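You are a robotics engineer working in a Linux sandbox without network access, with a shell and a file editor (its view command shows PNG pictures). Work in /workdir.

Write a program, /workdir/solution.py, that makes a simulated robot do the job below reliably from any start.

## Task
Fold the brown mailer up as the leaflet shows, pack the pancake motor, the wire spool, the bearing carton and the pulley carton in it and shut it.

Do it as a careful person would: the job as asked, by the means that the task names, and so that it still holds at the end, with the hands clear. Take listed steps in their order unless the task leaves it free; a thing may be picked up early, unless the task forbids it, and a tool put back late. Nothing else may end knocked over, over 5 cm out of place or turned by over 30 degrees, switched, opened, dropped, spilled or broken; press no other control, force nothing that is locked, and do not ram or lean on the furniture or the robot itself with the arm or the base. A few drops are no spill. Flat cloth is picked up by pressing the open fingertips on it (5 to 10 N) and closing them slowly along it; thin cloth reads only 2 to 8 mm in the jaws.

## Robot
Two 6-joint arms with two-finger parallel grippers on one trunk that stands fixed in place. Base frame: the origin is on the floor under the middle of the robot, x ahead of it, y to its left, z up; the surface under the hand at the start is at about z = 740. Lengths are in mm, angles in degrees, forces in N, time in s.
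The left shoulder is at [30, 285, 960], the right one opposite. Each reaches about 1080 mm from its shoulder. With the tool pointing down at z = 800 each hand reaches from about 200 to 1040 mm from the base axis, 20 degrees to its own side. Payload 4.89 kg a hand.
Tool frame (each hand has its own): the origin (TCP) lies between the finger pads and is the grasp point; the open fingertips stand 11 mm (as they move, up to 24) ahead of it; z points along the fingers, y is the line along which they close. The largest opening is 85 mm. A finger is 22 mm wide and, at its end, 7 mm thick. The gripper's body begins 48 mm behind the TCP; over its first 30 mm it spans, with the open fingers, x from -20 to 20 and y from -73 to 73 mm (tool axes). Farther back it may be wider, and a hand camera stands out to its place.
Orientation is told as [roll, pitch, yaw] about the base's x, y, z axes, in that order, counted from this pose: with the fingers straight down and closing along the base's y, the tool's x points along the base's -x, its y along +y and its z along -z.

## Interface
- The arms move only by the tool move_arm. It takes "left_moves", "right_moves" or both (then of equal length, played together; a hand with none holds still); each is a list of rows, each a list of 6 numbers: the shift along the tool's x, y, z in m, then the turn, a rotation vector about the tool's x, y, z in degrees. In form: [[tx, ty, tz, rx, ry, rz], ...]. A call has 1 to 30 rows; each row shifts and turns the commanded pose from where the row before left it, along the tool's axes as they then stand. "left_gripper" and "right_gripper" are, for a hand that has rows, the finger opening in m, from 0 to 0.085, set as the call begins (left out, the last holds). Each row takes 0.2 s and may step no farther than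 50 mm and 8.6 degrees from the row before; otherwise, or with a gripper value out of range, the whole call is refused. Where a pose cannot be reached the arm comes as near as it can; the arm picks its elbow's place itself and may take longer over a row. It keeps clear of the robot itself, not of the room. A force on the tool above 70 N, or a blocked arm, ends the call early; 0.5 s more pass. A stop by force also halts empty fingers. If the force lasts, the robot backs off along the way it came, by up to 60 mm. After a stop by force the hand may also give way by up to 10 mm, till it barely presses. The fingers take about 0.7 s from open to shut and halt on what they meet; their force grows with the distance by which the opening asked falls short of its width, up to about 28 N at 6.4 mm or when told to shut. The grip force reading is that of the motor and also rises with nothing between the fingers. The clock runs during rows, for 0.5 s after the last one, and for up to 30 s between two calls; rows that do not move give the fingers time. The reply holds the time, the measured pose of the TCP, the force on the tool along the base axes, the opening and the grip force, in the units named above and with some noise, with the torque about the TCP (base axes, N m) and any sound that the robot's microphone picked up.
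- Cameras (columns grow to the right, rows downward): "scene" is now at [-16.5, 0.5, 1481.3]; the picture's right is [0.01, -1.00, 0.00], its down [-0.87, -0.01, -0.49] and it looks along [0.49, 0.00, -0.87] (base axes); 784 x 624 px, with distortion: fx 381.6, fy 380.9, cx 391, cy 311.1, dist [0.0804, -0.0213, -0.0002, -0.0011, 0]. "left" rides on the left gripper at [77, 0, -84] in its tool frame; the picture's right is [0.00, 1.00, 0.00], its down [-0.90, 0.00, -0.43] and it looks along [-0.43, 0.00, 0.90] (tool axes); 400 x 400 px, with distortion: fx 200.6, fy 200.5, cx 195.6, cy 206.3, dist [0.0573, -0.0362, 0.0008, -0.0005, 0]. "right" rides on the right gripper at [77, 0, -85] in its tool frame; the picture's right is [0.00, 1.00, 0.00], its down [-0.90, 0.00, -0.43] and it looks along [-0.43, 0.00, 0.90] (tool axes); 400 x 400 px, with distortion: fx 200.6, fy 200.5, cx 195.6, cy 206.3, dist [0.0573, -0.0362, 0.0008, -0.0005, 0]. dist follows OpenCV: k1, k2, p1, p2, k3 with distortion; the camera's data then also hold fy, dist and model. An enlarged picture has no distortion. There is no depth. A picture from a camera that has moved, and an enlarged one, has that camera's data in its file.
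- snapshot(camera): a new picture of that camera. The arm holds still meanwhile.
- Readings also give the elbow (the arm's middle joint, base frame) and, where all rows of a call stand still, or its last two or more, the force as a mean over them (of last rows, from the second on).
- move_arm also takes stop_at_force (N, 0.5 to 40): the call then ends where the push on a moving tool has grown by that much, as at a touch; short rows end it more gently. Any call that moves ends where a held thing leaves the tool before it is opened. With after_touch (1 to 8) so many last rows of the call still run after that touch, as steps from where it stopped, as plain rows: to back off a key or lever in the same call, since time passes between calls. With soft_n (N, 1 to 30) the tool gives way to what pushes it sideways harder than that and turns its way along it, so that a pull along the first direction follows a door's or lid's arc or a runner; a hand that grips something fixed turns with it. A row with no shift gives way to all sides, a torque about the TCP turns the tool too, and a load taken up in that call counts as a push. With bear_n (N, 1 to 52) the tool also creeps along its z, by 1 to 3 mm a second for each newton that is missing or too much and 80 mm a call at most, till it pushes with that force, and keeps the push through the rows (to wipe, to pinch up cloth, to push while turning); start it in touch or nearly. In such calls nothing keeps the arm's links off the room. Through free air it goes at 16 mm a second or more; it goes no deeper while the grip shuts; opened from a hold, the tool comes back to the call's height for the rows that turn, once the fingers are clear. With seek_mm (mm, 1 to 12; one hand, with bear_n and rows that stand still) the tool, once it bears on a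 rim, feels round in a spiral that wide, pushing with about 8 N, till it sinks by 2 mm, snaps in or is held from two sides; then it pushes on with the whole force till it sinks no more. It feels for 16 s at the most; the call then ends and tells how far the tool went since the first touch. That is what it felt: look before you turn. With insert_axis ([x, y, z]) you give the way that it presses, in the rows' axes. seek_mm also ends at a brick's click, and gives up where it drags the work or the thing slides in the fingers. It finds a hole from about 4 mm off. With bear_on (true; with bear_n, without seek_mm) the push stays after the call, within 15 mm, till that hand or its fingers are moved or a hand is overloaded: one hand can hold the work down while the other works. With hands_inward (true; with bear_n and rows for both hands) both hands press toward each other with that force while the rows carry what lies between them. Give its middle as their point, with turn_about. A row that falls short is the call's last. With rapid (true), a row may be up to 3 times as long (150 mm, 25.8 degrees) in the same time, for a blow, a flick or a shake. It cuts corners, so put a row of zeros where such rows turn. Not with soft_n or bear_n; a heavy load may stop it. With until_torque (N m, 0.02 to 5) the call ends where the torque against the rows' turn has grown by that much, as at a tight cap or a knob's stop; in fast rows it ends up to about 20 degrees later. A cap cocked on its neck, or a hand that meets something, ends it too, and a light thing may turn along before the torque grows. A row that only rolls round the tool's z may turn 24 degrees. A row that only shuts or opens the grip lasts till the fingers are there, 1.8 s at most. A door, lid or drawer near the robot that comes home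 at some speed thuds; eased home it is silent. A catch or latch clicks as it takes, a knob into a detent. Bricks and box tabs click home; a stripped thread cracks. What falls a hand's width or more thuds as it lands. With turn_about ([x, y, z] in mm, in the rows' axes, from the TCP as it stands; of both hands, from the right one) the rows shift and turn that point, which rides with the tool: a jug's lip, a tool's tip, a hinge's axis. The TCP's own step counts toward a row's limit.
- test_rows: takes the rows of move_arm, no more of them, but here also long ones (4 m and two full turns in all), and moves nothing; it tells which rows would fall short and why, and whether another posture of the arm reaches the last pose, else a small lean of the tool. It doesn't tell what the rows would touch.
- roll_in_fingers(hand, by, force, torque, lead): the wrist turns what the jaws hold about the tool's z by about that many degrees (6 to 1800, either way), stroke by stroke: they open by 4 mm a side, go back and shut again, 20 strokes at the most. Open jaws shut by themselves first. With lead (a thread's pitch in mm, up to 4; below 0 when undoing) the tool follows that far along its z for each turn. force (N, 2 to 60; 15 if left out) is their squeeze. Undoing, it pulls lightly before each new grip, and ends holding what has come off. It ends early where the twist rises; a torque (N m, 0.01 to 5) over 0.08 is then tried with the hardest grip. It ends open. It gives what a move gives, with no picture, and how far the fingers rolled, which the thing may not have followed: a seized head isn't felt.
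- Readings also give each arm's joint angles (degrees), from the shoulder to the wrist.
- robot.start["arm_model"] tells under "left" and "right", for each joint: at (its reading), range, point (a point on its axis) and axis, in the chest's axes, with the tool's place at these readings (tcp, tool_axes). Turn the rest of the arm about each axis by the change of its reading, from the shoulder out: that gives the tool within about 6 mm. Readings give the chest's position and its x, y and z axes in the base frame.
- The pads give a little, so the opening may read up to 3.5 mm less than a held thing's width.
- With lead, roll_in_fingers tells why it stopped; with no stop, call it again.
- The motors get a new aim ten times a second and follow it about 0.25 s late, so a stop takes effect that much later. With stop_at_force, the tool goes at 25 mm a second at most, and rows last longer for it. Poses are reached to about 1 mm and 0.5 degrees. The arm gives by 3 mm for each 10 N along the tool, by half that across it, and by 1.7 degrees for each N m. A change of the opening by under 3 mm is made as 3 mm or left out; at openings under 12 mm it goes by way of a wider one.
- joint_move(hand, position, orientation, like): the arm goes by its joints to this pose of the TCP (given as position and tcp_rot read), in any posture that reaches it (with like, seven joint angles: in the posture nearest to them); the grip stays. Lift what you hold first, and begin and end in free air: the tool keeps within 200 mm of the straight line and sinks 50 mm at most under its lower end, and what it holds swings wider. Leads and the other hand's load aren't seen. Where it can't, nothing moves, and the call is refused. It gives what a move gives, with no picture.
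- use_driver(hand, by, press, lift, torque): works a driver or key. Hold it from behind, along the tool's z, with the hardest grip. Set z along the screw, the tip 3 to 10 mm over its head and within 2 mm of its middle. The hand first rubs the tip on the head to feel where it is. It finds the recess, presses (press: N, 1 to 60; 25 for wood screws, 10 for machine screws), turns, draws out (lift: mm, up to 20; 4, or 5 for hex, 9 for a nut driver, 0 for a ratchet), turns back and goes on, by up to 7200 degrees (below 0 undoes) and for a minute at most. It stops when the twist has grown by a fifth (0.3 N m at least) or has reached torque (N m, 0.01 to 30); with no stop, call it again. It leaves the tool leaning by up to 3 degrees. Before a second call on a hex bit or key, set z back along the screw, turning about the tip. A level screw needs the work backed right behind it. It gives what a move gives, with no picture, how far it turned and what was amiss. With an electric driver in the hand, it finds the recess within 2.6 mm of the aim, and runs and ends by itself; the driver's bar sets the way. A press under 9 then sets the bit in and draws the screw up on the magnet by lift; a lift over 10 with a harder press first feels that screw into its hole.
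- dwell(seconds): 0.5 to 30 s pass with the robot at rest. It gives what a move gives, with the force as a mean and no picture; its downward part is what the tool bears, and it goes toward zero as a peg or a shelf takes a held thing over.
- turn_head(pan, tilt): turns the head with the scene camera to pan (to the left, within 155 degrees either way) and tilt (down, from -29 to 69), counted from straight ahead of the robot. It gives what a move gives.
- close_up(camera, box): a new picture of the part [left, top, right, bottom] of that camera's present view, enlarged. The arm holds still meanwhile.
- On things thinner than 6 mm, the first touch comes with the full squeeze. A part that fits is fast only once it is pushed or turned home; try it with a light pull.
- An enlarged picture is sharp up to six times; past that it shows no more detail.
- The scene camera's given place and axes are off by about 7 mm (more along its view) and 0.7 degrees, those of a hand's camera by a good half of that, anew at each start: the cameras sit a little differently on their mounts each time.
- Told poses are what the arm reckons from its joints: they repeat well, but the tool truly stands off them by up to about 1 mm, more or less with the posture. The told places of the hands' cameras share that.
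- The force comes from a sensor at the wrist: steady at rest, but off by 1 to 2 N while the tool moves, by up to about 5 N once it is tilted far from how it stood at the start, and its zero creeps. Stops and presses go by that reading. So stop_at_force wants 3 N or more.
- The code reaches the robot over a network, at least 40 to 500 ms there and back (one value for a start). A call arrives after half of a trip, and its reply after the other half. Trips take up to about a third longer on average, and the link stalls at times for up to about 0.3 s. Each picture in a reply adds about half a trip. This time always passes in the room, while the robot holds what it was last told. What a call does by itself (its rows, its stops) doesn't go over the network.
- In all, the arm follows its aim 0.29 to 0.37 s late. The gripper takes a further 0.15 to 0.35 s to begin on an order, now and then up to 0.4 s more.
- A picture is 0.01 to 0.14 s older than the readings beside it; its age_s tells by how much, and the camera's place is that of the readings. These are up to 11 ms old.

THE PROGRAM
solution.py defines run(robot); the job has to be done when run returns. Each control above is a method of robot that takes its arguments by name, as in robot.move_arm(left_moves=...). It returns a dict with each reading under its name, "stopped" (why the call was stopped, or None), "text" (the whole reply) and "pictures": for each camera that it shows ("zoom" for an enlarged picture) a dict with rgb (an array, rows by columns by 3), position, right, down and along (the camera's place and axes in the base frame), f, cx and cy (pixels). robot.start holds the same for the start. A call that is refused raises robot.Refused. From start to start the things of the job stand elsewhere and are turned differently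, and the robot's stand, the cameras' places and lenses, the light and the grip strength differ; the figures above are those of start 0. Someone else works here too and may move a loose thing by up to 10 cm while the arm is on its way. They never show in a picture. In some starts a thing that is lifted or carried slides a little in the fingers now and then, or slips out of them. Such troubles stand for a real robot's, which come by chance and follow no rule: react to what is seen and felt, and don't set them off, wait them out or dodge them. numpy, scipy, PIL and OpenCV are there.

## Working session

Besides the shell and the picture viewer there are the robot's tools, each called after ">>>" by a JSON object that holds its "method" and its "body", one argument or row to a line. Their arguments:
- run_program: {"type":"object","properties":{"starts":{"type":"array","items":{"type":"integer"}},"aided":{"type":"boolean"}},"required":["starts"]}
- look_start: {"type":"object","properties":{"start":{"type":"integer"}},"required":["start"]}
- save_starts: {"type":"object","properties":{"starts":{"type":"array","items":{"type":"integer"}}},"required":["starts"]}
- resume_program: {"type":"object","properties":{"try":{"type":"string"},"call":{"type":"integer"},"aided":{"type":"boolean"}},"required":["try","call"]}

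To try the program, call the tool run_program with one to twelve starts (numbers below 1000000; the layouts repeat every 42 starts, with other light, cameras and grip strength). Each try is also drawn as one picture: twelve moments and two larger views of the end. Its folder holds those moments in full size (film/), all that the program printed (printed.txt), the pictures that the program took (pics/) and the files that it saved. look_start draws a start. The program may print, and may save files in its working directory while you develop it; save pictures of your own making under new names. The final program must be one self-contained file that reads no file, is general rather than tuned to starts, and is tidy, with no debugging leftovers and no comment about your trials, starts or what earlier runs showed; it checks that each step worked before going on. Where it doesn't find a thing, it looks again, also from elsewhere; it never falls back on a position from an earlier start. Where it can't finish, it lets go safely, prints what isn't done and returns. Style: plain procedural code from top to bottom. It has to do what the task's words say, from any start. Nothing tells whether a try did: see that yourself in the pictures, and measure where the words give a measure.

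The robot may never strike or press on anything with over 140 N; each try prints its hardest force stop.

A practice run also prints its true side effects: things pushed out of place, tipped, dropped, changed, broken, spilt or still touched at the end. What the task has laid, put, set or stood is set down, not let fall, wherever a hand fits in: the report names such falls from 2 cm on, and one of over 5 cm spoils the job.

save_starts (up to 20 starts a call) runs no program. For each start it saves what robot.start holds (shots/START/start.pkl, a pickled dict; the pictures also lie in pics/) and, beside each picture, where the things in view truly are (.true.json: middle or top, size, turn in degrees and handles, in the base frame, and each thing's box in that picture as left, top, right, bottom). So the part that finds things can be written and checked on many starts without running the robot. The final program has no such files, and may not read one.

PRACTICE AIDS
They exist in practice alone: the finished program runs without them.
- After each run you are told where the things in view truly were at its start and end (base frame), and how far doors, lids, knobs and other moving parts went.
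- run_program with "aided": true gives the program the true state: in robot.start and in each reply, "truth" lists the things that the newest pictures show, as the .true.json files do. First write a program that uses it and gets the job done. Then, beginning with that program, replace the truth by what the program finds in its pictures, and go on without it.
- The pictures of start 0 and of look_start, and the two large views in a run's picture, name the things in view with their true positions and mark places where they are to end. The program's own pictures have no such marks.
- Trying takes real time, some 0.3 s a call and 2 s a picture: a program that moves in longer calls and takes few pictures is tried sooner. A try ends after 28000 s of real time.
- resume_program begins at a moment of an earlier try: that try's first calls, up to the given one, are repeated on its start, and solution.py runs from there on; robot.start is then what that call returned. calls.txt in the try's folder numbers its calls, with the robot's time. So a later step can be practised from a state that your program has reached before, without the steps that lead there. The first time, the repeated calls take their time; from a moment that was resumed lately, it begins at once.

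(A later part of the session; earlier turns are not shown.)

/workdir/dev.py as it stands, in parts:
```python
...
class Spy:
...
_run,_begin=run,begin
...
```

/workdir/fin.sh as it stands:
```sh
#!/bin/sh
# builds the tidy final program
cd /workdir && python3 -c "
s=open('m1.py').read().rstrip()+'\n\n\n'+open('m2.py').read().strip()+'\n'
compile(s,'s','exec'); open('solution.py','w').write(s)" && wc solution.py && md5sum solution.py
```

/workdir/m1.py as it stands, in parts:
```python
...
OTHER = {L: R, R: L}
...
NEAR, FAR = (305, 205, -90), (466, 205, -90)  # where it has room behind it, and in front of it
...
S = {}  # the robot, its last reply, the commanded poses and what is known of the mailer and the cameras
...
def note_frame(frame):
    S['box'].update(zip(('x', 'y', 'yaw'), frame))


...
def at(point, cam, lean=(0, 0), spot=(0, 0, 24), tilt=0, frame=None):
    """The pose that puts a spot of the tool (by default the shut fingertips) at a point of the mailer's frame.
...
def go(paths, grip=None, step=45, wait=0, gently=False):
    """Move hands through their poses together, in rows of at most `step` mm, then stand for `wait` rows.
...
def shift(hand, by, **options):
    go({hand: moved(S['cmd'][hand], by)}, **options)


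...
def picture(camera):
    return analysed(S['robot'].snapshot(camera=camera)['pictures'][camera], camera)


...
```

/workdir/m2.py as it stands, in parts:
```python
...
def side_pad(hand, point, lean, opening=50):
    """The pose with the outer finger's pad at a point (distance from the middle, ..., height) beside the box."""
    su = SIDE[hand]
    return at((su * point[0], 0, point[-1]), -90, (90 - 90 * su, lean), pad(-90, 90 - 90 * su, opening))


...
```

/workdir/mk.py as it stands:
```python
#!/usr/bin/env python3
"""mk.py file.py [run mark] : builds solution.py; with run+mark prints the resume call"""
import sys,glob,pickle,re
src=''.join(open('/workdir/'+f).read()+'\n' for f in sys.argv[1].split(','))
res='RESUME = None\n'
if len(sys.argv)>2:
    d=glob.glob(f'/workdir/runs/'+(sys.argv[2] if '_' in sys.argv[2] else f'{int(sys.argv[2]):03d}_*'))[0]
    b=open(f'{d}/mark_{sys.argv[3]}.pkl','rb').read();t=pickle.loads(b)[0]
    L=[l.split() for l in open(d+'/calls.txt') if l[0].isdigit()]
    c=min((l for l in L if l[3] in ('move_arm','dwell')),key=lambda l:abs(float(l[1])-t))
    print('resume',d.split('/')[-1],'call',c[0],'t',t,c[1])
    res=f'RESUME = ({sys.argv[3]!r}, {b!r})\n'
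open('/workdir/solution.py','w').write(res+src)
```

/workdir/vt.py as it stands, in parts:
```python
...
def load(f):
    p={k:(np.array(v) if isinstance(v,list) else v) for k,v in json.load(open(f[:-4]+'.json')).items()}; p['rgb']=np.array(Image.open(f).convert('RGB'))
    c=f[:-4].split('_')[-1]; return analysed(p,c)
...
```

View /workdir/tmp/s.png

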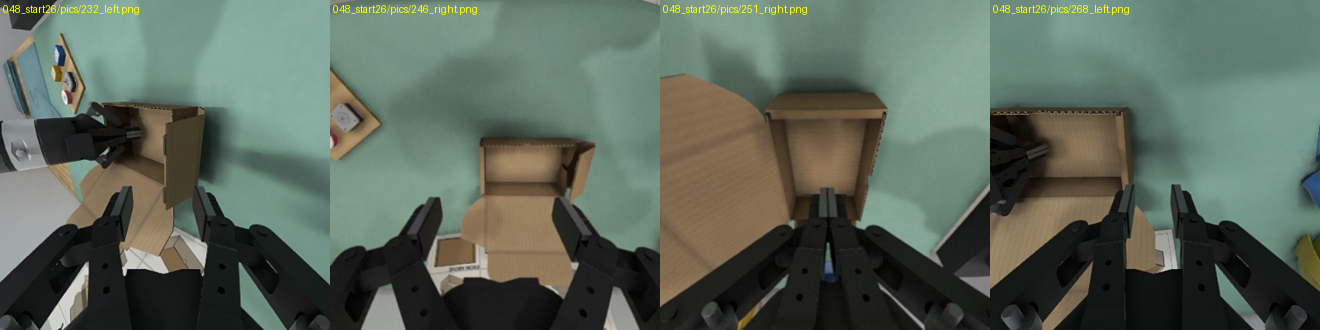

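```bash
cd /workdir && cat runs/048_start26/pics/232_left.json | head -c 600; echo; python3 - <<'E'
import glob,os
L=[l.split() for l in open('runs/048_start26/calls.txt') if l[0].isdigit()]
sn=[l for l in L if l[3]=='snapshot']
ps=[os.path.basename(f) for f in sorted(glob.glob('runs/048_start26/pics/*.png')) if not os.path.basename(f).startswith('000')]
m={l[0]:p for l,p in zip(sn,ps)}
k=[int(c) for c,p in m.items() if p.startswith('232')][0]
for a,b in zip(L[k-2:k+36],L[k-1:k+37]): print(b[0],b[1],'%.1f'%(float(b[1])-float(a[1])),b[3][:4],m.get(b[0],''),end=' | ')
E
echo; grep -n "rollL\|== " runs/040_start9/log.txt | tail -12 | cut -c1-150; grep "rollL" runs/040_start9/moves.txt | head -9 | cut -c1-260
```

```text
{"position": [393.6, 440.2, 955.4], "right": [0.0061, 0.7072, -0.707], "down": [0.9055, 0.2962, 0.3041], "along": [0.4245, -0.642, -0.6385], "f": 200.6, "cx": 195.6, "cy": 206.3, "fy": 200.5, "dist": [0.0573, -0.0362, 0.0008, -0.0005, 0], "model": "radial", "age_s": 0.021}
192 393.6 0.3 snap 232_left.png | 193 395.4 1.8 move  | 194 398.0 2.6 move  | 195 401.0 3.0 move  | 196 402.6 1.6 move  | 197 403.7 1.1 move  | 198 404.9 1.2 move  | 199 408.0 3.1 move  | 200 409.8 1.8 move  | 201 411.5 1.7 move  | 202 412.9 1.4 move  | 203 416.1 3.2 move  | 204 419.2 3.1 move  | 205 419.5 0.3 snap 246_right.png | 206 420.9 1.4 move  | 207 424.1 3.2 move  | 208 427.6 3.5 move  | 209 429.5 1.9 move  | 210 429.7 0.2 snap 251_right.png | 211 431.7 2.0 move  | 212 433.4 1.7 move  | 213 434.6 1.2 move  | 214 436.1 1.5 move  | 215 438.6 2.5 move  | 216 441.6 3.0 move  | 217 443.8 2.2 move  | 218 445.0 1.2 move  | 219 446.8 1.8 move  | 220 448.6 1.8 move  | 221 450.4 1.8 move  | 222 452.1 1.7 move  | 223 454.9 2.8 move  | 224 456.9 2.0 move  | 225 457.1 0.2 snap 268_left.png | 226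 459.1 2.0 move  | 227 461.9 2.8 move  | 228 463.6 1.7 move  | 229 465.4 1.8 move  | 
23:== earsR 230
26:== sideR 273
28:== rollR 301
31:== sideL 327
34:== rollL 367
37:== let 378
38:== see 388
43:== rollL 395
48:== let 404
49:== see 413
54:== rollL 420
59:== let 430
368.9 rollL move |l[-164.3   -1.    63.2] F[-0.4  1.5  3.3] o40.5 |r[46.3  1.4  4.3] F[ 6.3 -4.3 35.2] o0.0 RI=89 RO=90 RBE=90 RT=90 RFE=90 LI=8 LT=33 back=88 front=89 LO=50  
371.2 rollL move |l[-84.1  -0.7  63. ] F[-0.5  1.6  3.7] o40.5 |r[46.3  1.4  4.3] F[ 4.8 -3.9 34.1] o0.0 LT=39 LI=8 RI=89 RO=90 LO=89 RBE=90 RT=90 RFE=90 LBE=90 LFE=91  
374.0 rollL move |l[-73.7   0.4  32.2] F[ 0.6 -0.1  3. ] o40.8 |r[46.2  1.5  4.3] F[ 4.7 -3.7 33.8] o0.0 LT=99 LI=32 LO=90 RI=89 LBE=90 LFE=91 RO=90 RBE=90 RT=90 RFE=90  
375.3 rollL move |l[-80.4  -0.1  17.6] F[2.1 1.5 1.1] o27.3 |r[46.2  1.5  4.3] F[ 4.5 -3.4 34.3] o0.0 LI=59 LO=90 LT=99 LBE=90 LFE=90 RI=89 RO=90 RBE=90 RT=90 RFE=90  
376.9 rollL move |l[-81.1  -0.4  17.8] F[8.2 0.5 0.1] o23.7 |r[45.9  1.4  4.2] F[ 3.8 -3.3 34.5] o0.0 LI=63 LO=89 LT=97 LBE=89 LFE=89 RI=89 RO=90 RBE=90 RT=90 RFE=90  
378.0 rollL move |l[-83.8  -0.4  19.8] F[-3.6  0.2  3.7] o19.2 |r[45.1  1.8  4.9] F[0.5 0.4 3.2] o0.0 LI=83 LO=89 LT=83 LBE=89 LFE=89 RI=89 RO=90 RBE=90 RT=90 RFE=90  ['stopped in row 1 (right hand): the force on the tool passed its limit at 70 N (the readings
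399.2 rollL move |l[-173.2    0.1  137.9] F[-0.1  1.2  2.7] o31.2 |r[ 57.6   0.3 142.2] F[-0.4 -0.1  0.7] o85.2 RT=90 LT=55 front=89 RI=89 LFE=88 LI=43 LO=52 RO=90 lid=-37 back=88  
400.9 rollL move |l[-173.4   -0.1  137.9] F[0.  0.8 2.3] o31.2 |r[ 44.8   0.1 124.6] F[-0.3  0.4  0.7] o0.0 RT=90 front=89 LT=55 RI=89 LFE=88 LI=43 RO=90 LO=52 lid=-37 back=88  
402.7 rollL move |l[-173.4   -0.1  137.9] F[-0.3  0.9  2.5] o31.2 |r[ 44.8   0.8 184.8] F[-0.4  0.   0. ] o0.0 LT=55 LFE=88 LI=43 LO=52 front=89 RT=90 RFE=90 LBE=88 RI=89 RO=90  
```

```bash
cd /workdir && cat > tmp/r26.py <<'E'
def run(robot):
    robot=Spy(robot); _begin(robot); S['step']='rollL'
    m=[t for t in robot.start['truth'] if t['name']=='brown mailer'] if robot.start.get('truth') else []
    note_frame((*m[0]['centre'][:2],m[0]['yaw']) if m else FAR)
    hand=L; su=-1
    fingers=lambda u,w,lean,opening=40: side_pad(hand,(u,w),lean,opening)
    S['cmd']={L:fingers(94.5,30,0),R:at((45,0,0),0,(0,14))}
    try:
        go({hand: fingers(94.5, 16, 0, 27)}, {hand: 27}, step=6)
        shift(OTHER[hand], (0, 0, 8))
        go({hand: fingers(94.8, 18, 0, 21)}, {hand: 21})
        go({hand: fingers(94.8, 20, 0, 15)}, {hand: 15})
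        go({hand: [fingers(94.8, 22, 0, 9), fingers(94.8, 24, 0, 9)]}, {hand: 0}, wait=2)
    except RuntimeError as e:
        print(e, S['reply']['text'][:420])
    picture('scene'); picture(L)
E
./mk.py m1.py,m2.py,dev.py,tmp/r26.py; grep "378.0 rollL" runs/040_start9/moves.txt | cut -c180-
```

```text
 row 1 (right hand): the force on the tool passed its limit at 70 N (the readings are from after the stop); the commanded pose is now the me']
```

>>> {"method": "resume_program", "body": {
  "try": "048_start26",
  "call": 195,
  "aided": true
}}

```text
start 26: the program ran to its end; ended at 406 s after 5 calls; force stops 1, the hardest at 70 N; side effects: mailer is still touched; mailer left side is still touched; mailer left inner is still touched; picture: runs/049_start26/film.png
truly, at the start (base frame, mm): brown mailer middle [384.0, 98.0, 741.0], turned -117.0 degrees; pancake motor middle [368.0, -141.0, 764.0], turned -56.0 degrees; brown mailer inside top [387.0, 96.0, 743.0], turned -117.0 degrees; wire spool middle [410.0, -204.0, 758.0], turned -56.0 degrees; bearing carton middle [298.0, -187.0, 758.0], turned -56.0 degrees; pulley carton middle [340.0, -251.0, 759.0], turned -56.0 degrees; mailer leaflet middle [774.0, 186.0, 873.0], turned -82.0 degrees; brown mailer left lid wing middle [582.0, 113.0, 741.0], turned to 0.0 degrees (shut 90.0, open 0.0); brown mailer lid middle [535.0, 21.0, 741.0], turned to -0.0 degrees (shut 90.0, open 0.0); brown mailer left back ear middle [511.0, 162.0, 741.0], turned to 0.0 degrees (shut 90.0, open 0.0); brown mailer tuck flap middle [607.0, -15.0, 741.0], turned to -0.0 degrees (shut 90.0, open 0.0); brown mailer back wall middle [460.0, 59.0, 741.0], turned to -0.0 degrees (shut 90.0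, open 0.0); brown mailer left outer wall middle [439.0, 207.0, 741.0], turned to -0.0 degrees (shut 90.0, open 0.0); brown mailer left wall top middle [453.0, 236.0, 741.0], turned to 0.0 degrees (shut 90.0, open 0.0); brown mailer left inner wall middle [468.0, 264.0, 741.0], turned to 0.0 degrees (shut 90.0, open 0.0); brown mailer right lid wing middle [489.0, -71.0, 741.0], turned to 0.0 degrees (shut 90.0, open 0.0)
truly, at the end (base frame, mm): brown mailer middle [471.0, 207.0, 742.0], turned -90.0 degrees; pancake motor middle [368.0, -141.0, 764.0], turned -56.0 degrees; brown mailer inside top [475.0, 207.0, 743.0], turned -90.0 degrees; wire spool middle [410.0, -204.0, 758.0], turned -56.0 degrees; bearing carton middle [298.0, -187.0, 758.0], turned -56.0 degrees; pulley carton middle [340.0, -251.0, 759.0], turned -56.0 degrees; brown mailer left inner wall middle [470.0, 285.0, 772.0], turned to 64.7 degrees (shut 90.0, open 0.0); brown mailer left outer wall middle [470.0, 301.0, 771.0], turned to 89.0 degrees (shut 90.0, open 0.0); brown mailer left wall top middle [470.0, 298.0, 799.0], turned to 96.2 degrees (shut 90.0, open 0.0); brown mailer left front ear middle [439.0, 298.0, 769.0], turned to 89.4 degrees (shut 90.0, open 0.0); brown mailer right inner wall middle [471.0, 121.0, 771.0], turned to 86.5 degrees (shut 90.0, open 0.0); brown mailer right outer wall middle [471.0, 114.0, 771.0], turned to 89.5 degrees (shut 90.0, open 0.0); brown mailer right wall top middle [471.0, 117.0, 799.0], turned to 92.8 degrees (shut 90.0, open 0.0); brown mailer front wall middle [414.0, 207.0, 770.0], turned to 89.7 degrees (shut 90.0, open 0.0); brown mailer back wall middle [528.0, 208.0, 771.0], turned to 88.2 degrees (shut 90.0, open 0.0); brown mailer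 left lid wing middle [566.0, 311.0, 841.0], turned to 0.2 degrees (shut 90.0, open 0.0)
truly, parts that move: brown mailer left lid wing turns from 90 (shut) to 0 (open) degrees: 0 at the start, 0 to 0.3 on the way, 0.2 at the end; brown mailer lid turns from 90 (shut) to 0 (open) degrees: -0 at the start, -74 to 36.7 on the way, -39.7 at the end; brown mailer left back ear turns from 90 (shut) to 0 (open) degrees: 0 at the start, -78.8 to 152.7 on the way, 89.4 at the end; brown mailer tuck flap turns from 90 (shut) to 0 (open) degrees: -0 at the start, -10.6 to 89.4 on the way, 9.9 at the end; brown mailer back wall turns from 90 (shut) to 0 (open) degrees: -0 at the start, -0 to 162.1 on the way, 88.2 at the end; brown mailer left outer wall turns from 90 (shut) to 0 (open) degrees: -0 at the start, -0 to 90.5 on the way, 89 at the end; brown mailer left wall top turns from 90 (shut) to 0 (open) degrees: 0 at the start, 0 to 99.4 on the way, 96.2 at the end; brown mailer left inner wall turns from 90 (shut) to 0 (open) degrees: 0 at the start, 0 to 64.7 on the way, 64.7 at the end
a hand met something time_s: 404.9
left_position: [469.8, 291.6, 781.3]
left_tcp_rot: [-0.3, 0.0, 0.1]
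left_contact_force: [-0.8, 1.1, 0.0]
left_torque: [-0.08, -0.11, 0.01]
left_opening: 23.6
left_grasp_force: 6.7
left_joint angles: [-1.0, 16.4, 0.0, 135.0, 151.4, 89.7, -0.9]
left_elbow: [180.0, 415.0, 1368.0]
right_position: [470.0, 157.0, 769.2]
right_tcp_rot: [-0.4, -13.9, 89.6]
right_contact_force: [-0.2, -1.1, 1.3]
right_torque: [0
```

```bash
cd /workdir && cat runs/049_start26/moves.txt | cut -c1-330; python3 - <<'E'
from PIL import Image
import glob
fs=sorted(glob.glob('/workdir/runs/049_start26/pics/*.png'))[-2:]
print(fs)
a=Image.open(fs[0]).convert('RGB'); b=Image.open(fs[1]).convert('RGB')
W=Image.new('RGB',(1000,500)); W.paste(a.crop((180,150,430,400)).resize((500,500),Image.LANCZOS),(0,0)); W.paste(b.resize((500,500)),(500,0)); W.save('/workdir/tmp/s.png')
E
```

```text
402.6 rollL move |l[-83.4  -0.4  17.2] F[ 3.8 -0.6  3.9] o28.1 |r[43.   0.2  5.1] F[ 5.2 -2.8 36.3] o0.0 LI=59 LO=90 LT=99 LFE=90 LBE=90 RI=86 RO=90 RFE=90 RT=93 RBE=90  
403.7 rollL move |l[-83.5  -0.4  17. ] F[ 3.8 -1.1  4.3] o28.1 |r[43.   0.2  5.3] F[ 1.7  1.4 19.4] o0.0 LI=59 LO=90 LT=99 LFE=90 LBE=90 RI=86 RO=90 RFE=90 RT=93 RBE=90  
404.9 rollL move |l[-85.5  -0.2  17.3] F[-1.1 -0.8  0. ] o23.6 |r[43.2  0.2  5.9] F[ 1.1 -0.2  1.3] o0.0 LI=65 LO=89 LT=96 LFE=89 RI=86 LBE=89 RO=90 RT=93 RFE=90 RBE=90  ['stopped in row 1 (right hand): the force on the tool passed its limit at 70 N (the readings are from after the stop); the commanded pose is now the me']
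['/workdir/runs/049_start26/pics/240_scene.png', '/workdir/runs/049_start26/pics/241_left.png']
```

View /workdir/tmp/s.png

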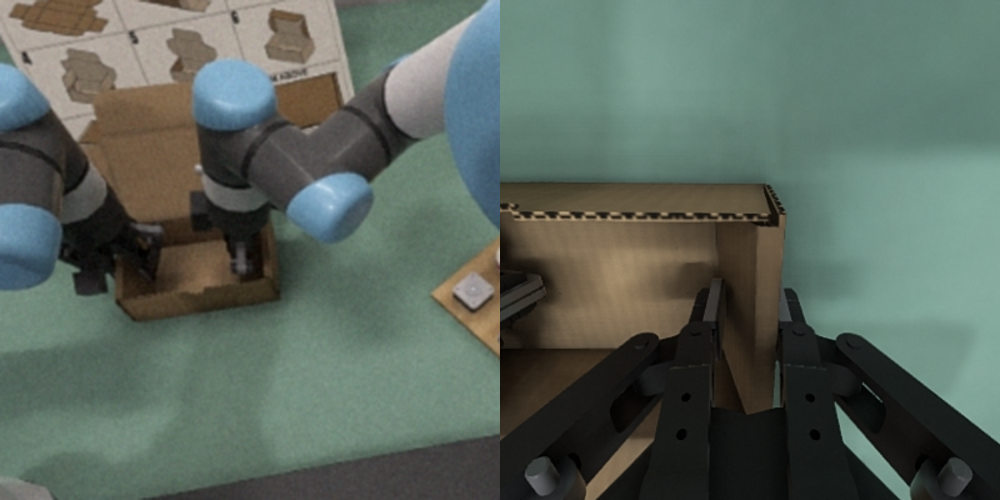

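```bash
cd /workdir; cat > tmp/sh.py <<'E'
import sys
from PIL import Image,ImageDraw
fs=sys.argv[2:]; w=int(sys.argv[1]); cols=min(len(fs),1320//w)
W=Image.new('RGB',(w*cols,w*((len(fs)+cols-1)//cols)))
for i,f in enumerate(fs):
    im=Image.open(f).convert('RGB').resize((w,w),Image.LANCZOS); ImageDraw.Draw(im).text((3,3),f.split('runs/')[1].replace('/pics',''),fill=(255,255,0)); W.paste(im,((i%cols)*w,(i//cols)*w))
W.save('/workdir/tmp/s.png')
E
d=runs/048_start29/pics; python3 tmp/sh.py 264 $d/{288,290,292,303,308,310,312,327,332,335}_right.png; python3 - <<'E'
import glob,os
d='runs/048_start29'
L=[l.split() for l in open(d+'/calls.txt') if l[0].isdigit()]
sn=[l for l in L if l[3]=='snapshot']
ps=[os.path.basename(f) for f in sorted(glob.glob(d+'/pics/*.png')) if not os.path.basename(f).startswith('000')]
m={l[0]:p for l,p in zip(sn,ps)}
k=[int(c) for c,p in m.items() if p.startswith('292')][0]
for a,b in zip(L[k-2:k+42],L[k-1:k+43]): print(b[0],'%.1f'%(float(b[1])-float(a[1])),m.get(b[0],''),end='| ')
E
```

```text
249 0.4 292_right.png| 250 2.2 | 251 3.0 | 252 2.1 | 253 1.8 | 254 1.9 | 255 1.8 | 256 1.3 | 257 3.3 | 258 3.2 | 259 0.3 303_right.png| 260 1.4 | 261 3.2 | 262 2.5 | 263 1.9 | 264 0.4 308_right.png| 265 2.0 | 266 0.3 310_right.png| 267 2.6 | 268 0.3 312_right.png| 269 2.2 | 270 3.1 | 271 2.1 | 272 1.1 | 273 2.2 | 274 0.4 319_left.png| 275 1.8 | 276 1.7 | 277 2.2 | 278 1.7 | 279 1.2 | 280 3.9 | 281 3.4 | 282 0.4 327_right.png| 283 1.3 | 284 3.4 | 285 2.5 | 286 2.0 | 287 0.3 332_right.png| 288 5.4 | 289 0.4 335_right.png| 290 3.3 | 291 2.0 | 292 3.4 | 
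```

View /workdir/tmp/s.png

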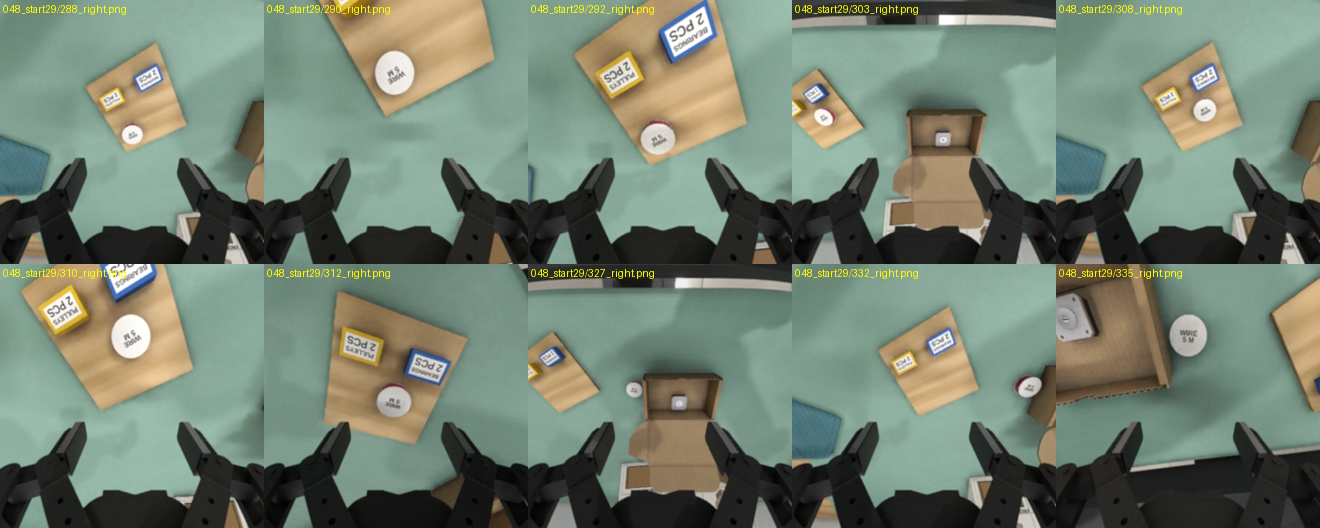

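```bash
cd /workdir && cat > tmp/inbox.py <<'E'
import sys,glob,json,subprocess,numpy as np
fs=[]
for d in sorted(glob.glob(f'runs/{sys.argv[1]}_start*')):
    c=[]
    for f in sorted(glob.glob(d+'/pics/*_right.png')):
        j=json.load(open(f[:-4]+'.json')); p=np.array(j['position'])
        if abs(p[0]-420)<25 and abs(p[1]-46)<25 and 915<p[2]<975: c.append(f)
    fs.append(c[-1])
subprocess.run(['python3','tmp/sh.py','264',*fs])
E
python3 tmp/inbox.py 048
```

```text
(no output)
```

View /workdir/tmp/s.png

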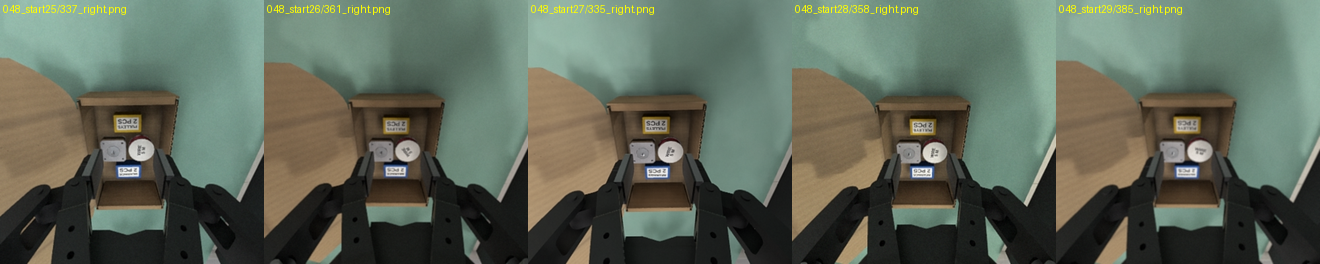

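```bash
cd /workdir && ./fin.sh && md5sum tmp/final_v2.py
```

```text
 1135  7272 51500 solution.py
d1d30c1236c0ac418c93c39621acd91b  solution.py
d1d30c1236c0ac418c93c39621acd91b  tmp/final_v2.py
```

>>> {"method": "run_program", "body": {
  "starts": [30,31,32,33,34]
}}

```text
start 30: the program ran to its end; ended at 664 s after 341 calls; force stops 0; side effects: none; picture: runs/050_start30/film.png
truly, at the start (base frame, mm): brown mailer middle [368.0, 131.0, 741.0], turned -58.0 degrees; pancake motor middle [403.0, -142.0, 764.0], turned -89.0 degrees; brown mailer inside top [372.0, 134.0, 743.0], turned -58.0 degrees; wire spool middle [404.0, -218.0, 758.0], turned -89.0 degrees; bearing carton middle [319.0, -143.0, 758.0], turned -89.0 degrees; pulley carton middle [320.0, -219.0, 759.0], turned -89.0 degrees; brown mailer right lid wing middle [568.0, 134.0, 741.0], turned to 0.0 degrees (shut 90.0, open 0.0); brown mailer lid middle [512.0, 221.0, 741.0], turned to -0.0 degrees (shut 90.0, open 0.0); brown mailer right back ear middle [501.0, 79.0, 741.0], turned to 0.0 degrees (shut 90.0, open 0.0); brown mailer back wall middle [441.0, 177.0, 741.0], turned to -0.0 degrees (shut 90.0, open 0.0); brown mailer tuck flap middle [580.0, 264.0, 741.0], turned to -0.0 degrees (shut 90.0, open 0.0); mailer leaflet middle [766.0, 170.0, 873.0], turned -100.0 degrees; brown mailer left lid wing middle [458.0, 309.0, 741.0], turned to 0.0 degrees (shut 90.0, open 0.0); brown mailer right outer wall middle [433.0, 28.0, 741.0], turned to -0.0 degrees (shut 90.0, open 0.0); brown mailer right wall top middle [451.0, 0.0, 741.0], turned to 0.0 degrees (shut 90.0, open 0.0); brown mailer left back ear middle [379.0, 273.0, 741.0], turned to 0.0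 degrees (shut 90.0, open 0.0)
truly, at the end (base frame, mm): brown mailer middle [418.0, 171.0, 741.0], turned -92.0 degrees; spares board middle [361.0, -181.0, 744.0], turned -89.0 degrees; brown mailer left wall top middle [420.0, 262.0, 799.0], turned to 93.1 degrees (shut 90.0, open 0.0); brown mailer right wall top middle [415.0, 81.0, 799.0], turned to 92.5 degrees (shut 90.0, open 0.0); brown mailer left outer wall middle [420.0, 265.0, 771.0], turned to 89.5 degrees (shut 90.0, open 0.0); brown mailer left lid wing middle [420.0, 254.0, 776.0], turned to 89.6 degrees (shut 90.0, open 0.0); brown mailer left inner wall middle [420.0, 258.0, 771.0], turned to 86.2 degrees (shut 90.0, open 0.0); brown mailer right outer wall middle [415.0, 78.0, 771.0], turned to 89.5 degrees (shut 90.0, open 0.0); brown mailer right inner wall middle [415.0, 85.0, 771.0], turned to 86.8 degrees (shut 90.0, open 0.0); brown mailer right lid wing middle [416.0, 91.0, 776.0], turned to 95.2 degrees (shut 90.0, open 0.0); blue shop towel middle [520.0, 677.0, 754.0], its own corners [[543.0, 669.0, 741.0], [576.0, 736.0, 743.0], [553.0, 695.0, 761.0], [436.0, 594.0, 741.0]], 29% lying open; brown mailer lid middle [418.0, 171.0, 797.0], turned to 91.4 degrees (shut 90.0, open 0.0); brown mailer back wall middle [473.0, 170.0, 771.0], turned to 91.0 degrees (shut 90.0, open 0.0); brown mailer tuck flap middle [364.0, 173.0, 769.0], turned to 88.2 degrees (shut 90.0, open 0.0); brown mailer front wall middle [361.0, 173.0, 770.0], turned to 89.3 degrees (shut 90.0, open 0.0); mailer leaflet middle [766.0, 170.0, 873.0], turned -100.0 degrees
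truly, parts that move: brown mailer right lid wing turns from 90 (shut) to 0 (open) degrees: 0 at the start, 0 to 161.4 on the way, 95.2 at the end; brown mailer lid turns from 90 (shut) to 0 (open) degrees: -0 at the start, -73.9 to 91.4 on the way, 91.4 at the end; brown mailer right back ear turns from 90 (shut) to 0 (open) degrees: 0 at the start, -78.8 to 156.1 on the way, 89.5 at the end; brown mailer back wall turns from 90 (shut) to 0 (open) degrees: -0 at the start, -0 to 162.2 on the way, 91 at the end; brown mailer tuck flap turns from 90 (shut) to 0 (open) degrees: -0 at the start, -8.8 to 115.5 on the way, 88.2 at the end; brown mailer left lid wing turns from 90 (shut) to 0 (open) degrees: 0 at the start, 0 to 152.3 on the way, 89.6 at the end; brown mailer right outer wall turns from 90 (shut) to 0 (open) degrees: -0 at the start, -0 to 90.5 on the way, 89.5 at the end; brown mailer right wall top turns from 90 (shut) to 0 (open) degrees: 0 at the start, 0 to 98.9 on the way, 92.5 at the end
The mailer is folded, packed and shut.

start 31: the program ran to its end; ended at 730 s after 389 calls; force stops 0; side effects: none; picture: runs/050_start31/film.png
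truly, at the start (base frame, mm): brown mailer middle [363.0, 158.0, 741.0], turned -54.0 degrees; pancake motor middle [414.0, -119.0, 764.0], turned -76.0 degrees; brown mailer inside top [366.0, 161.0, 743.0], turned -54.0 degrees; wire spool middle [432.0, -192.0, 758.0], turned -76.0 degrees; bearing carton middle [332.0, -140.0, 758.0], turned -76.0 degrees; pulley carton middle [351.0, -213.0, 759.0], turned -76.0 degrees; mailer leaflet middle [767.0, 183.0, 873.0], turned -89.0 degrees; brown mailer right lid wing middle [562.0, 175.0, 741.0], turned to 0.0 degrees (shut 90.0, open 0.0); brown mailer tuck flap middle [566.0, 305.0, 741.0], turned to -0.0 degrees (shut 90.0, open 0.0); brown mailer lid middle [501.0, 258.0, 741.0], turned to -0.0 degrees (shut 90.0, open 0.0); brown mailer right back ear middle [499.0, 115.0, 741.0], turned to 0.0 degrees (shut 90.0, open 0.0); spares board middle [382.0, -166.0, 744.0], turned -76.0 degrees; brown mailer back wall middle [433.0, 209.0, 741.0], turned to -0.0 degrees (shut 90.0, open 0.0); brown mailer left lid wing middle [441.0, 342.0, 741.0], turned to 0.0 degrees (shut 90.0, open 0.0); brown mailer right inner wall middle [473.0, 7.0, 741.0], turned to 0.0 degrees (shut 90.0, open 0.0); brown mailer right outer wall middle [435.0, 59.0, 741.0], turned to -0.0 degrees (shut 90.0, open 0.0)
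truly, at the end (base frame, mm): brown mailer middle [418.0, 172.0, 741.0], turned -92.0 degrees; spares board middle [382.0, -166.0, 744.0], turned -76.0 degrees; brown mailer left wall top middle [421.0, 263.0, 799.0], turned to 92.8 degrees (shut 90.0, open 0.0); brown mailer right wall top middle [416.0, 82.0, 799.0], turned to 92.2 degrees (shut 90.0, open 0.0); brown mailer left outer wall middle [421.0, 266.0, 771.0], turned to 89.5 degrees (shut 90.0, open 0.0); brown mailer left lid wing middle [421.0, 254.0, 776.0], turned to 90.6 degrees (shut 90.0, open 0.0); brown mailer left inner wall middle [421.0, 259.0, 771.0], turned to 86.5 degrees (shut 90.0, open 0.0); brown mailer right outer wall middle [416.0, 79.0, 771.0], turned to 89.5 degrees (shut 90.0, open 0.0); brown mailer right inner wall middle [416.0, 86.0, 771.0], turned to 87.1 degrees (shut 90.0, open 0.0); brown mailer right lid wing middle [416.0, 92.0, 776.0], turned to 92.9 degrees (shut 90.0, open 0.0); blue shop towel middle [520.0, 677.0, 754.0], its own corners [[543.0, 669.0, 741.0], [576.0, 736.0, 743.0], [553.0, 695.0, 761.0], [436.0, 594.0, 741.0]], 29% lying open; brown mailer lid middle [419.0, 172.0, 797.0], turned to 91.4 degrees (shut 90.0, open 0.0); brown mailer back wall middle [474.0, 171.0, 771.0], turned to 91.0 degrees (shut 90.0, open 0.0); brown mailer tuck flap middle [364.0, 174.0, 769.0], turned to 88.2 degrees (shut 90.0, open 0.0); brown mailer front wall middle [361.0, 174.0, 770.0], turned to 89.3 degrees (shut 90.0, open 0.0); mailer leaflet middle [767.0, 183.0, 873.0], turned -89.0 degrees
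truly, parts that move: brown mailer right lid wing turns from 90 (shut) to 0 (open) degrees: 0 at the start, 0 to 157.7 on the way, 92.9 at the end; brown mailer tuck flap turns from 90 (shut) to 0 (open) degrees: -0 at the start, -9.8 to 115 on the way, 88.2 at the end; brown mailer lid turns from 90 (shut) to 0 (open) degrees: -0 at the start, -74.4 to 91.4 on the way, 91.4 at the end; brown mailer right back ear turns from 90 (shut) to 0 (open) degrees: 0 at the start, -78.9 to 155.7 on the way, 89.5 at the end; brown mailer back wall turns from 90 (shut) to 0 (open) degrees: -0 at the start, -0 to 162.1 on the way, 91 at the end; brown mailer left lid wing turns from 90 (shut) to 0 (open) degrees: 0 at the start, 0 to 154 on the way, 90.6 at the end; brown mailer right inner wall turns from 90 (shut) to 0 (open) degrees: 0 at the start, 0 to 109.4 on the way, 87.1 at the end; brown mailer right outer wall turns from 90 (shut) to 0 (open) degrees: -0 at the start, -0 to 90.5 on the way, 89.5 at the end
Trying to pack the pancake motor: it is no longer where it was.
Trying to pack the pulley carton: it slipped from the fingers.
The mailer is folded, packed and shut.

start 32: the program ran to its end; ended at 644 s after 359 calls; force stops 0; side effects: none; picture: runs/050_start32/film.png
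truly, at the start (base frame, mm): brown mailer middle [338.0, 156.0, 741.0], turned -73.0 degrees; pancake motor middle [414.0, -151.0, 764.0], turned -70.0 degrees; brown mailer inside top [342.0, 157.0, 743.0], turned -73.0 degrees; wire spool middle [440.0, -222.0, 758.0], turned -70.0 degrees; bearing carton middle [335.0, -180.0, 758.0], turned -70.0 degrees; pulley carton middle [361.0, -251.0, 759.0], turned -70.0 degrees; mailer leaflet middle [769.0, 191.0, 873.0], turned -95.0 degrees; brown mailer right lid wing middle [532.0, 108.0, 741.0], turned to 0.0 degrees (shut 90.0, open 0.0); brown mailer tuck flap middle [577.0, 230.0, 741.0], turned to -0.0 degrees (shut 90.0, open 0.0); brown mailer lid middle [500.0, 206.0, 741.0], turned to -0.0 degrees (shut 90.0, open 0.0); brown mailer right back ear middle [453.0, 71.0, 741.0], turned to 0.0 degrees (shut 90.0, open 0.0); brown mailer back wall middle [420.0, 181.0, 741.0], turned to -0.0 degrees (shut 90.0, open 0.0); brown mailer left lid wing middle [470.0, 305.0, 741.0], turned to 0.0 degrees (shut 90.0, open 0.0); spares board middle [388.0, -201.0, 744.0], turned -70.0 degrees; brown mailer right outer wall middle [375.0, 39.0, 741.0], turned to -0.0 degrees (shut 90.0, open 0.0); brown mailer right wall top middle [385.0, 8.0, 741.0], turned to 0.0 degrees (shut 90.0, open 0.0)
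truly, at the end (base frame, mm): brown mailer middle [417.0, 169.0, 741.0], turned -91.0 degrees; spares board middle [388.0, -201.0, 744.0], turned -70.0 degrees; brown mailer left wall top middle [419.0, 260.0, 799.0], turned to 91.7 degrees (shut 90.0, open 0.0); brown mailer right wall top middle [415.0, 79.0, 799.0], turned to 92.3 degrees (shut 90.0, open 0.0); brown mailer left outer wall middle [419.0, 263.0, 771.0], turned to 89.5 degrees (shut 90.0, open 0.0); brown mailer left lid wing middle [419.0, 252.0, 776.0], turned to 89.1 degrees (shut 90.0, open 0.0); brown mailer left inner wall middle [419.0, 256.0, 771.0], turned to 87.6 degrees (shut 90.0, open 0.0); brown mailer right outer wall middle [415.0, 76.0, 771.0], turned to 89.5 degrees (shut 90.0, open 0.0); brown mailer right inner wall middle [415.0, 83.0, 771.0], turned to 87.0 degrees (shut 90.0, open 0.0); brown mailer right lid wing middle [416.0, 89.0, 776.0], turned to 94.7 degrees (shut 90.0, open 0.0); blue shop towel middle [519.0, 677.0, 754.0], its own corners [[542.0, 669.0, 741.0], [575.0, 736.0, 743.0], [553.0, 696.0, 761.0], [436.0, 594.0, 741.0]], 29% lying open; brown mailer lid middle [418.0, 169.0, 797.0], turned to 91.3 degrees (shut 90.0, open 0.0); brown mailer back wall middle [473.0, 168.0, 771.0], turned to 91.1 degrees (shut 90.0, open 0.0); brown mailer tuck flap middle [363.0, 171.0, 769.0], turned to 88.2 degrees (shut 90.0, open 0.0); brown mailer front wall middle [360.0, 171.0, 770.0], turned to 89.3 degrees (shut 90.0, open 0.0); mailer leaflet middle [769.0, 191.0, 873.0], turned -95.0 degrees
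truly, parts that move: brown mailer right lid wing turns from 90 (shut) to 0 (open) degrees: 0 at the start, 0 to 160.8 on the way, 94.7 at the end; brown mailer tuck flap turns from 90 (shut) to 0 (open) degrees: -0 at the start, -9.9 to 115.5 on the way, 88.2 at the end; brown mailer lid turns from 90 (shut) to 0 (open) degrees: -0 at the start, -74.6 to 91.4 on the way, 91.3 at the end; brown mailer right back ear turns from 90 (shut) to 0 (open) degrees: 0 at the start, -78.9 to 154.9 on the way, 89.5 at the end; brown mailer back wall turns from 90 (shut) to 0 (open) degrees: -0 at the start, -0 to 162.1 on the way, 91.1 at the end; brown mailer left lid wing turns from 90 (shut) to 0 (open) degrees: 0 at the start, 0 to 151.8 on the way, 89.1 at the end; brown mailer right outer wall turns from 90 (shut) to 0 (open) degrees: -0 at the start, -0 to 90.5 on the way, 89.5 at the end; brown mailer right wall top turns from 90 (shut) to 0 (open) degrees: 0 at the start, -0.1 to 98.3 on the way, 92.3 at the end
Trying to pack the pancake motor: it is no longer where it was.
The mailer is folded, packed and shut.

start 33: the program ran to its end; ended at 719 s after 345 calls; force stops 0; side effects: none; picture: runs/050_start33/film.png
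truly, at the start (base frame, mm): brown mailer middle [394.0, 180.0, 741.0], turned -78.0 degrees; pancake motor middle [412.0, -151.0, 764.0], turned -77.0 degrees; brown mailer inside top [398.0, 180.0, 743.0], turned -78.0 degrees; wire spool middle [429.0, -225.0, 758.0], turned -77.0 degrees; bearing carton middle [330.0, -170.0, 758.0], turned -77.0 degrees; pulley carton middle [347.0, -244.0, 759.0], turned -77.0 degrees; brown mailer right lid wing middle [582.0, 114.0, 741.0], turned to 0.0 degrees (shut 90.0, open 0.0); brown mailer right back ear middle [501.0, 85.0, 741.0], turned to 0.0 degrees (shut 90.0, open 0.0); mailer leaflet middle [771.0, 193.0, 873.0], turned -80.0 degrees; brown mailer lid middle [560.0, 215.0, 741.0], turned to -0.0 degrees (shut 90.0, open 0.0); brown mailer back wall middle [478.0, 197.0, 741.0], turned to -0.0 degrees (shut 90.0, open 0.0); spares board middle [380.0, -198.0, 744.0], turned -77.0 degrees; brown mailer right outer wall middle [420.0, 60.0, 741.0], turned to -0.0 degrees (shut 90.0, open 0.0); brown mailer tuck flap middle [639.0, 232.0, 741.0], turned to -0.0 degrees (shut 90.0, open 0.0); brown mailer right wall top middle [427.0, 28.0, 741.0], turned to 0.0 degrees (shut 90.0, open 0.0); brown mailer right inner wall middle [433.0, -3.0, 741.0], turned to 0.0 degrees (shut 90.0, open 0.0)
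truly, at the end (base frame, mm): brown mailer middle [414.0, 174.0, 741.0], turned -92.0 degrees; spares board middle [380.0, -198.0, 744.0], turned -77.0 degrees; brown mailer left wall top middle [416.0, 264.0, 799.0], turned to 93.0 degrees (shut 90.0, open 0.0); brown mailer right wall top middle [411.0, 84.0, 799.0], turned to 90.8 degrees (shut 90.0, open 0.0); brown mailer left outer wall middle [416.0, 268.0, 771.0], turned to 89.5 degrees (shut 90.0, open 0.0); brown mailer left lid wing middle [417.0, 255.0, 776.0], turned to 92.2 degrees (shut 90.0, open 0.0); brown mailer left inner wall middle [416.0, 260.0, 771.0], turned to 86.3 degrees (shut 90.0, open 0.0); brown mailer right outer wall middle [411.0, 81.0, 771.0], turned to 89.5 degrees (shut 90.0, open 0.0); brown mailer right inner wall middle [411.0, 88.0, 771.0], turned to 88.5 degrees (shut 90.0, open 0.0); brown mailer right lid wing middle [412.0, 93.0, 776.0], turned to 92.5 degrees (shut 90.0, open 0.0); blue shop towel middle [520.0, 677.0, 754.0], its own corners [[543.0, 669.0, 741.0], [576.0, 736.0, 743.0], [553.0, 695.0, 761.0], [436.0, 594.0, 741.0]], 29% lying open; brown mailer lid middle [414.0, 174.0, 797.0], turned to 91.5 degrees (shut 90.0, open 0.0); brown mailer back wall middle [470.0, 172.0, 771.0], turned to 90.9 degrees (shut 90.0, open 0.0); brown mailer tuck flap middle [360.0, 176.0, 769.0], turned to 88.1 degrees (shut 90.0, open 0.0); brown mailer front wall middle [357.0, 176.0, 770.0], turned to 89.2 degrees (shut 90.0, open 0.0); mailer leaflet middle [771.0, 193.0, 873.0], turned -80.0 degrees
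truly, parts that move: brown mailer right lid wing turns from 90 (shut) to 0 (open) degrees: 0 at the start, 0 to 156.7 on the way, 92.5 at the end; brown mailer right back ear turns from 90 (shut) to 0 (open) degrees: 0 at the start, -78.9 to 152.6 on the way, 89.5 at the end; brown mailer lid turns from 90 (shut) to 0 (open) degrees: -0 at the start, -74.2 to 91.5 on the way, 91.5 at the end; brown mailer back wall turns from 90 (shut) to 0 (open) degrees: -0 at the start, -0 to 162.1 on the way, 90.9 at the end; brown mailer right outer wall turns from 90 (shut) to 0 (open) degrees: -0 at the start, -0 to 90.5 on the way, 89.5 at the end; brown mailer tuck flap turns from 90 (shut) to 0 (open) degrees: -0 at the start, -8.6 to 115.6 on the way, 88.1 at the end; brown mailer right wall top turns from 90 (shut) to 0 (open) degrees: 0 at the start, -0.1 to 98.2 on the way, 90.8 at the end; brown mailer right inner wall turns from 90 (shut) to 0 (open) degrees: 0 at the start, 0 to 109.5 on the way, 88.5 at the end
The mailer is folded, packed and shut.

start 34: the program ran to its end; ended at 652 s after 343 calls; force stops 0; side effects: none; picture: runs/050_start34/film.png
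truly, at the start (base frame, mm): brown mailer middle [369.0, 214.0, 741.0], turned -67.0 degrees; pancake motor middle [405.0, -142.0, 764.0], turned -89.0 degrees; brown mailer inside top [372.0, 215.0, 743.0], turned -67.0 degrees; wire spool middle [406.0, -218.0, 758.0], turned -89.0 degrees; bearing carton middle [321.0, -143.0, 758.0], turned -89.0 degrees; pulley carton middle [322.0, -219.0, 759.0], turned -89.0 degrees; brown mailer right lid wing middle [566.0, 184.0, 741.0], turned to 0.0 degrees (shut 90.0, open 0.0); brown mailer right back ear middle [491.0, 140.0, 741.0], turned to 0.0 degrees (shut 90.0, open 0.0); brown mailer lid middle [525.0, 279.0, 741.0], turned to -0.0 degrees (shut 90.0, open 0.0); brown mailer back wall middle [448.0, 247.0, 741.0], turned to -0.0 degrees (shut 90.0, open 0.0); mailer leaflet middle [751.0, 166.0, 873.0], turned -86.0 degrees; brown mailer tuck flap middle [599.0, 310.0, 741.0], turned to -0.0 degrees (shut 90.0, open 0.0); brown mailer right outer wall middle [416.0, 101.0, 741.0], turned to -0.0 degrees (shut 90.0, open 0.0); brown mailer right wall top middle [428.0, 71.0, 741.0], turned to 0.0 degrees (shut 90.0, open 0.0); brown mailer left lid wing middle [486.0, 375.0, 741.0], turned to 0.0 degrees (shut 90.0, open 0.0); brown mailer right inner wall middle [441.0, 42.0, 741.0], turned to 0.0 degrees (shut 90.0, open 0.0)
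truly, at the end (base frame, mm): brown mailer middle [414.0, 172.0, 741.0], turned -91.0 degrees; spares board middle [364.0, -180.0, 744.0], turned -89.0 degrees; brown mailer left wall top middle [415.0, 263.0, 799.0], turned to 92.3 degrees (shut 90.0, open 0.0); brown mailer right wall top middle [413.0, 82.0, 800.0], turned to 89.1 degrees (shut 90.0, open 0.0); brown mailer left outer wall middle [415.0, 266.0, 771.0], turned to 89.5 degrees (shut 90.0, open 0.0); brown mailer left lid wing middle [416.0, 254.0, 776.0], turned to 90.7 degrees (shut 90.0, open 0.0); brown mailer left inner wall middle [415.0, 259.0, 771.0], turned to 86.9 degrees (shut 90.0, open 0.0); brown mailer right outer wall middle [413.0, 79.0, 771.0], turned to 89.5 degrees (shut 90.0, open 0.0); brown mailer right inner wall middle [413.0, 86.0, 771.0], turned to 90.2 degrees (shut 90.0, open 0.0); brown mailer right lid wing middle [414.0, 92.0, 776.0], turned to 93.7 degrees (shut 90.0, open 0.0); blue shop towel middle [520.0, 677.0, 754.0], its own corners [[543.0, 669.0, 741.0], [576.0, 736.0, 743.0], [553.0, 695.0, 761.0], [436.0, 594.0, 741.0]], 29% lying open; brown mailer lid middle [415.0, 172.0, 797.0], turned to 91.4 degrees (shut 90.0, open 0.0); brown mailer back wall middle [470.0, 172.0, 771.0], turned to 91.0 degrees (shut 90.0, open 0.0); brown mailer tuck flap middle [360.0, 173.0, 769.0], turned to 88.2 degrees (shut 90.0, open 0.0); brown mailer front wall middle [357.0, 173.0, 770.0], turned to 89.3 degrees (shut 90.0, open 0.0); mailer leaflet middle [751.0, 166.0, 873.0], turned -86.0 degrees
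truly, parts that move: brown mailer right lid wing turns from 90 (shut) to 0 (open) degrees: 0 at the start, 0 to 159.2 on the way, 93.7 at the end; brown mailer right back ear turns from 90 (shut) to 0 (open) degrees: 0 at the start, -78.8 to 152.3 on the way, 89.5 at the end; brown mailer lid turns from 90 (shut) to 0 (open) degrees: -0 at the start, -74.7 to 91.4 on the way, 91.4 at the end; brown mailer back wall turns from 90 (shut) to 0 (open) degrees: -0 at the start, -0 to 162.2 on the way, 91 at the end; brown mailer tuck flap turns from 90 (shut) to 0 (open) degrees: -0 at the start, -10.2 to 115.1 on the way, 88.2 at the end; brown mailer right outer wall turns from 90 (shut) to 0 (open) degrees: -0 at the start, -0 to 90.5 on the way, 89.5 at the end; brown mailer right wall top turns from 90 (shut) to 0 (open) degrees: 0 at the start, -0.1 to 93 on the way, 89.1 at the end; brown mailer left lid wing turns from 90 (shut) to 0 (open) degrees: 0 at the start, 0 to 154.1 on the way, 90.7 at the end
The mailer is folded, packed and shut.
```

```bash
cd /workdir; python3 tmp/inbox.py 050; cp tmp/s.png tmp/a.png; python3 - <<'E'
from PIL import Image,ImageDraw
import glob
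ds=sorted(glob.glob('/workdir/runs/048_start*')+glob.glob('/workdir/runs/050_start*'))
W=Image.new('RGB',(1320,264+2*200)); W.paste(Image.open('/workdir/tmp/a.png'),(0,0))
for i,d in enumerate(ds):
    im=Image.open(sorted(glob.glob(d+'/film/*'))[-1]).convert('RGB'); k=im.width/784
    im=im.crop([int(x*k) for x in (200,140,560,413)]).resize((264,200),Image.LANCZOS); ImageDraw.Draw(im).text((3,3),d[-7:],fill=(255,0,0)); W.paste(im,((i%5)*264,264+(i//5)*200))
W.save('/workdir/tmp/a.png')
E
for d in 048_start28 050_start31 050_start32; do ls runs/$d/pics | grep png | awk -F_ '$1>255 && $1<350' | tr '\n' ' ' | sed 's/.png//g;s/_right/r/g;s/_left/l/g'; echo; done
```

```text
258r 266r 269r 271r 273r 280l 285r 288r 290r 292r 299l 304r 307r 309r 311r 318r 323r 325r 327r 334l 339r 342r 344r 346r 
260r 264r 266r 268r 274r 280r 282r 284r 290l 296r 299r 301r 303r 309l 315r 318r 320r 322r 328l 334r 337r 339r 341r 347l 
257r 260r 262r 264r 271r 276r 278r 281r 287l 292r 295r 297r 300r 306l 311r 314r 316r 318r 325l 330r 333r 335r 337r 344l 349r 
```

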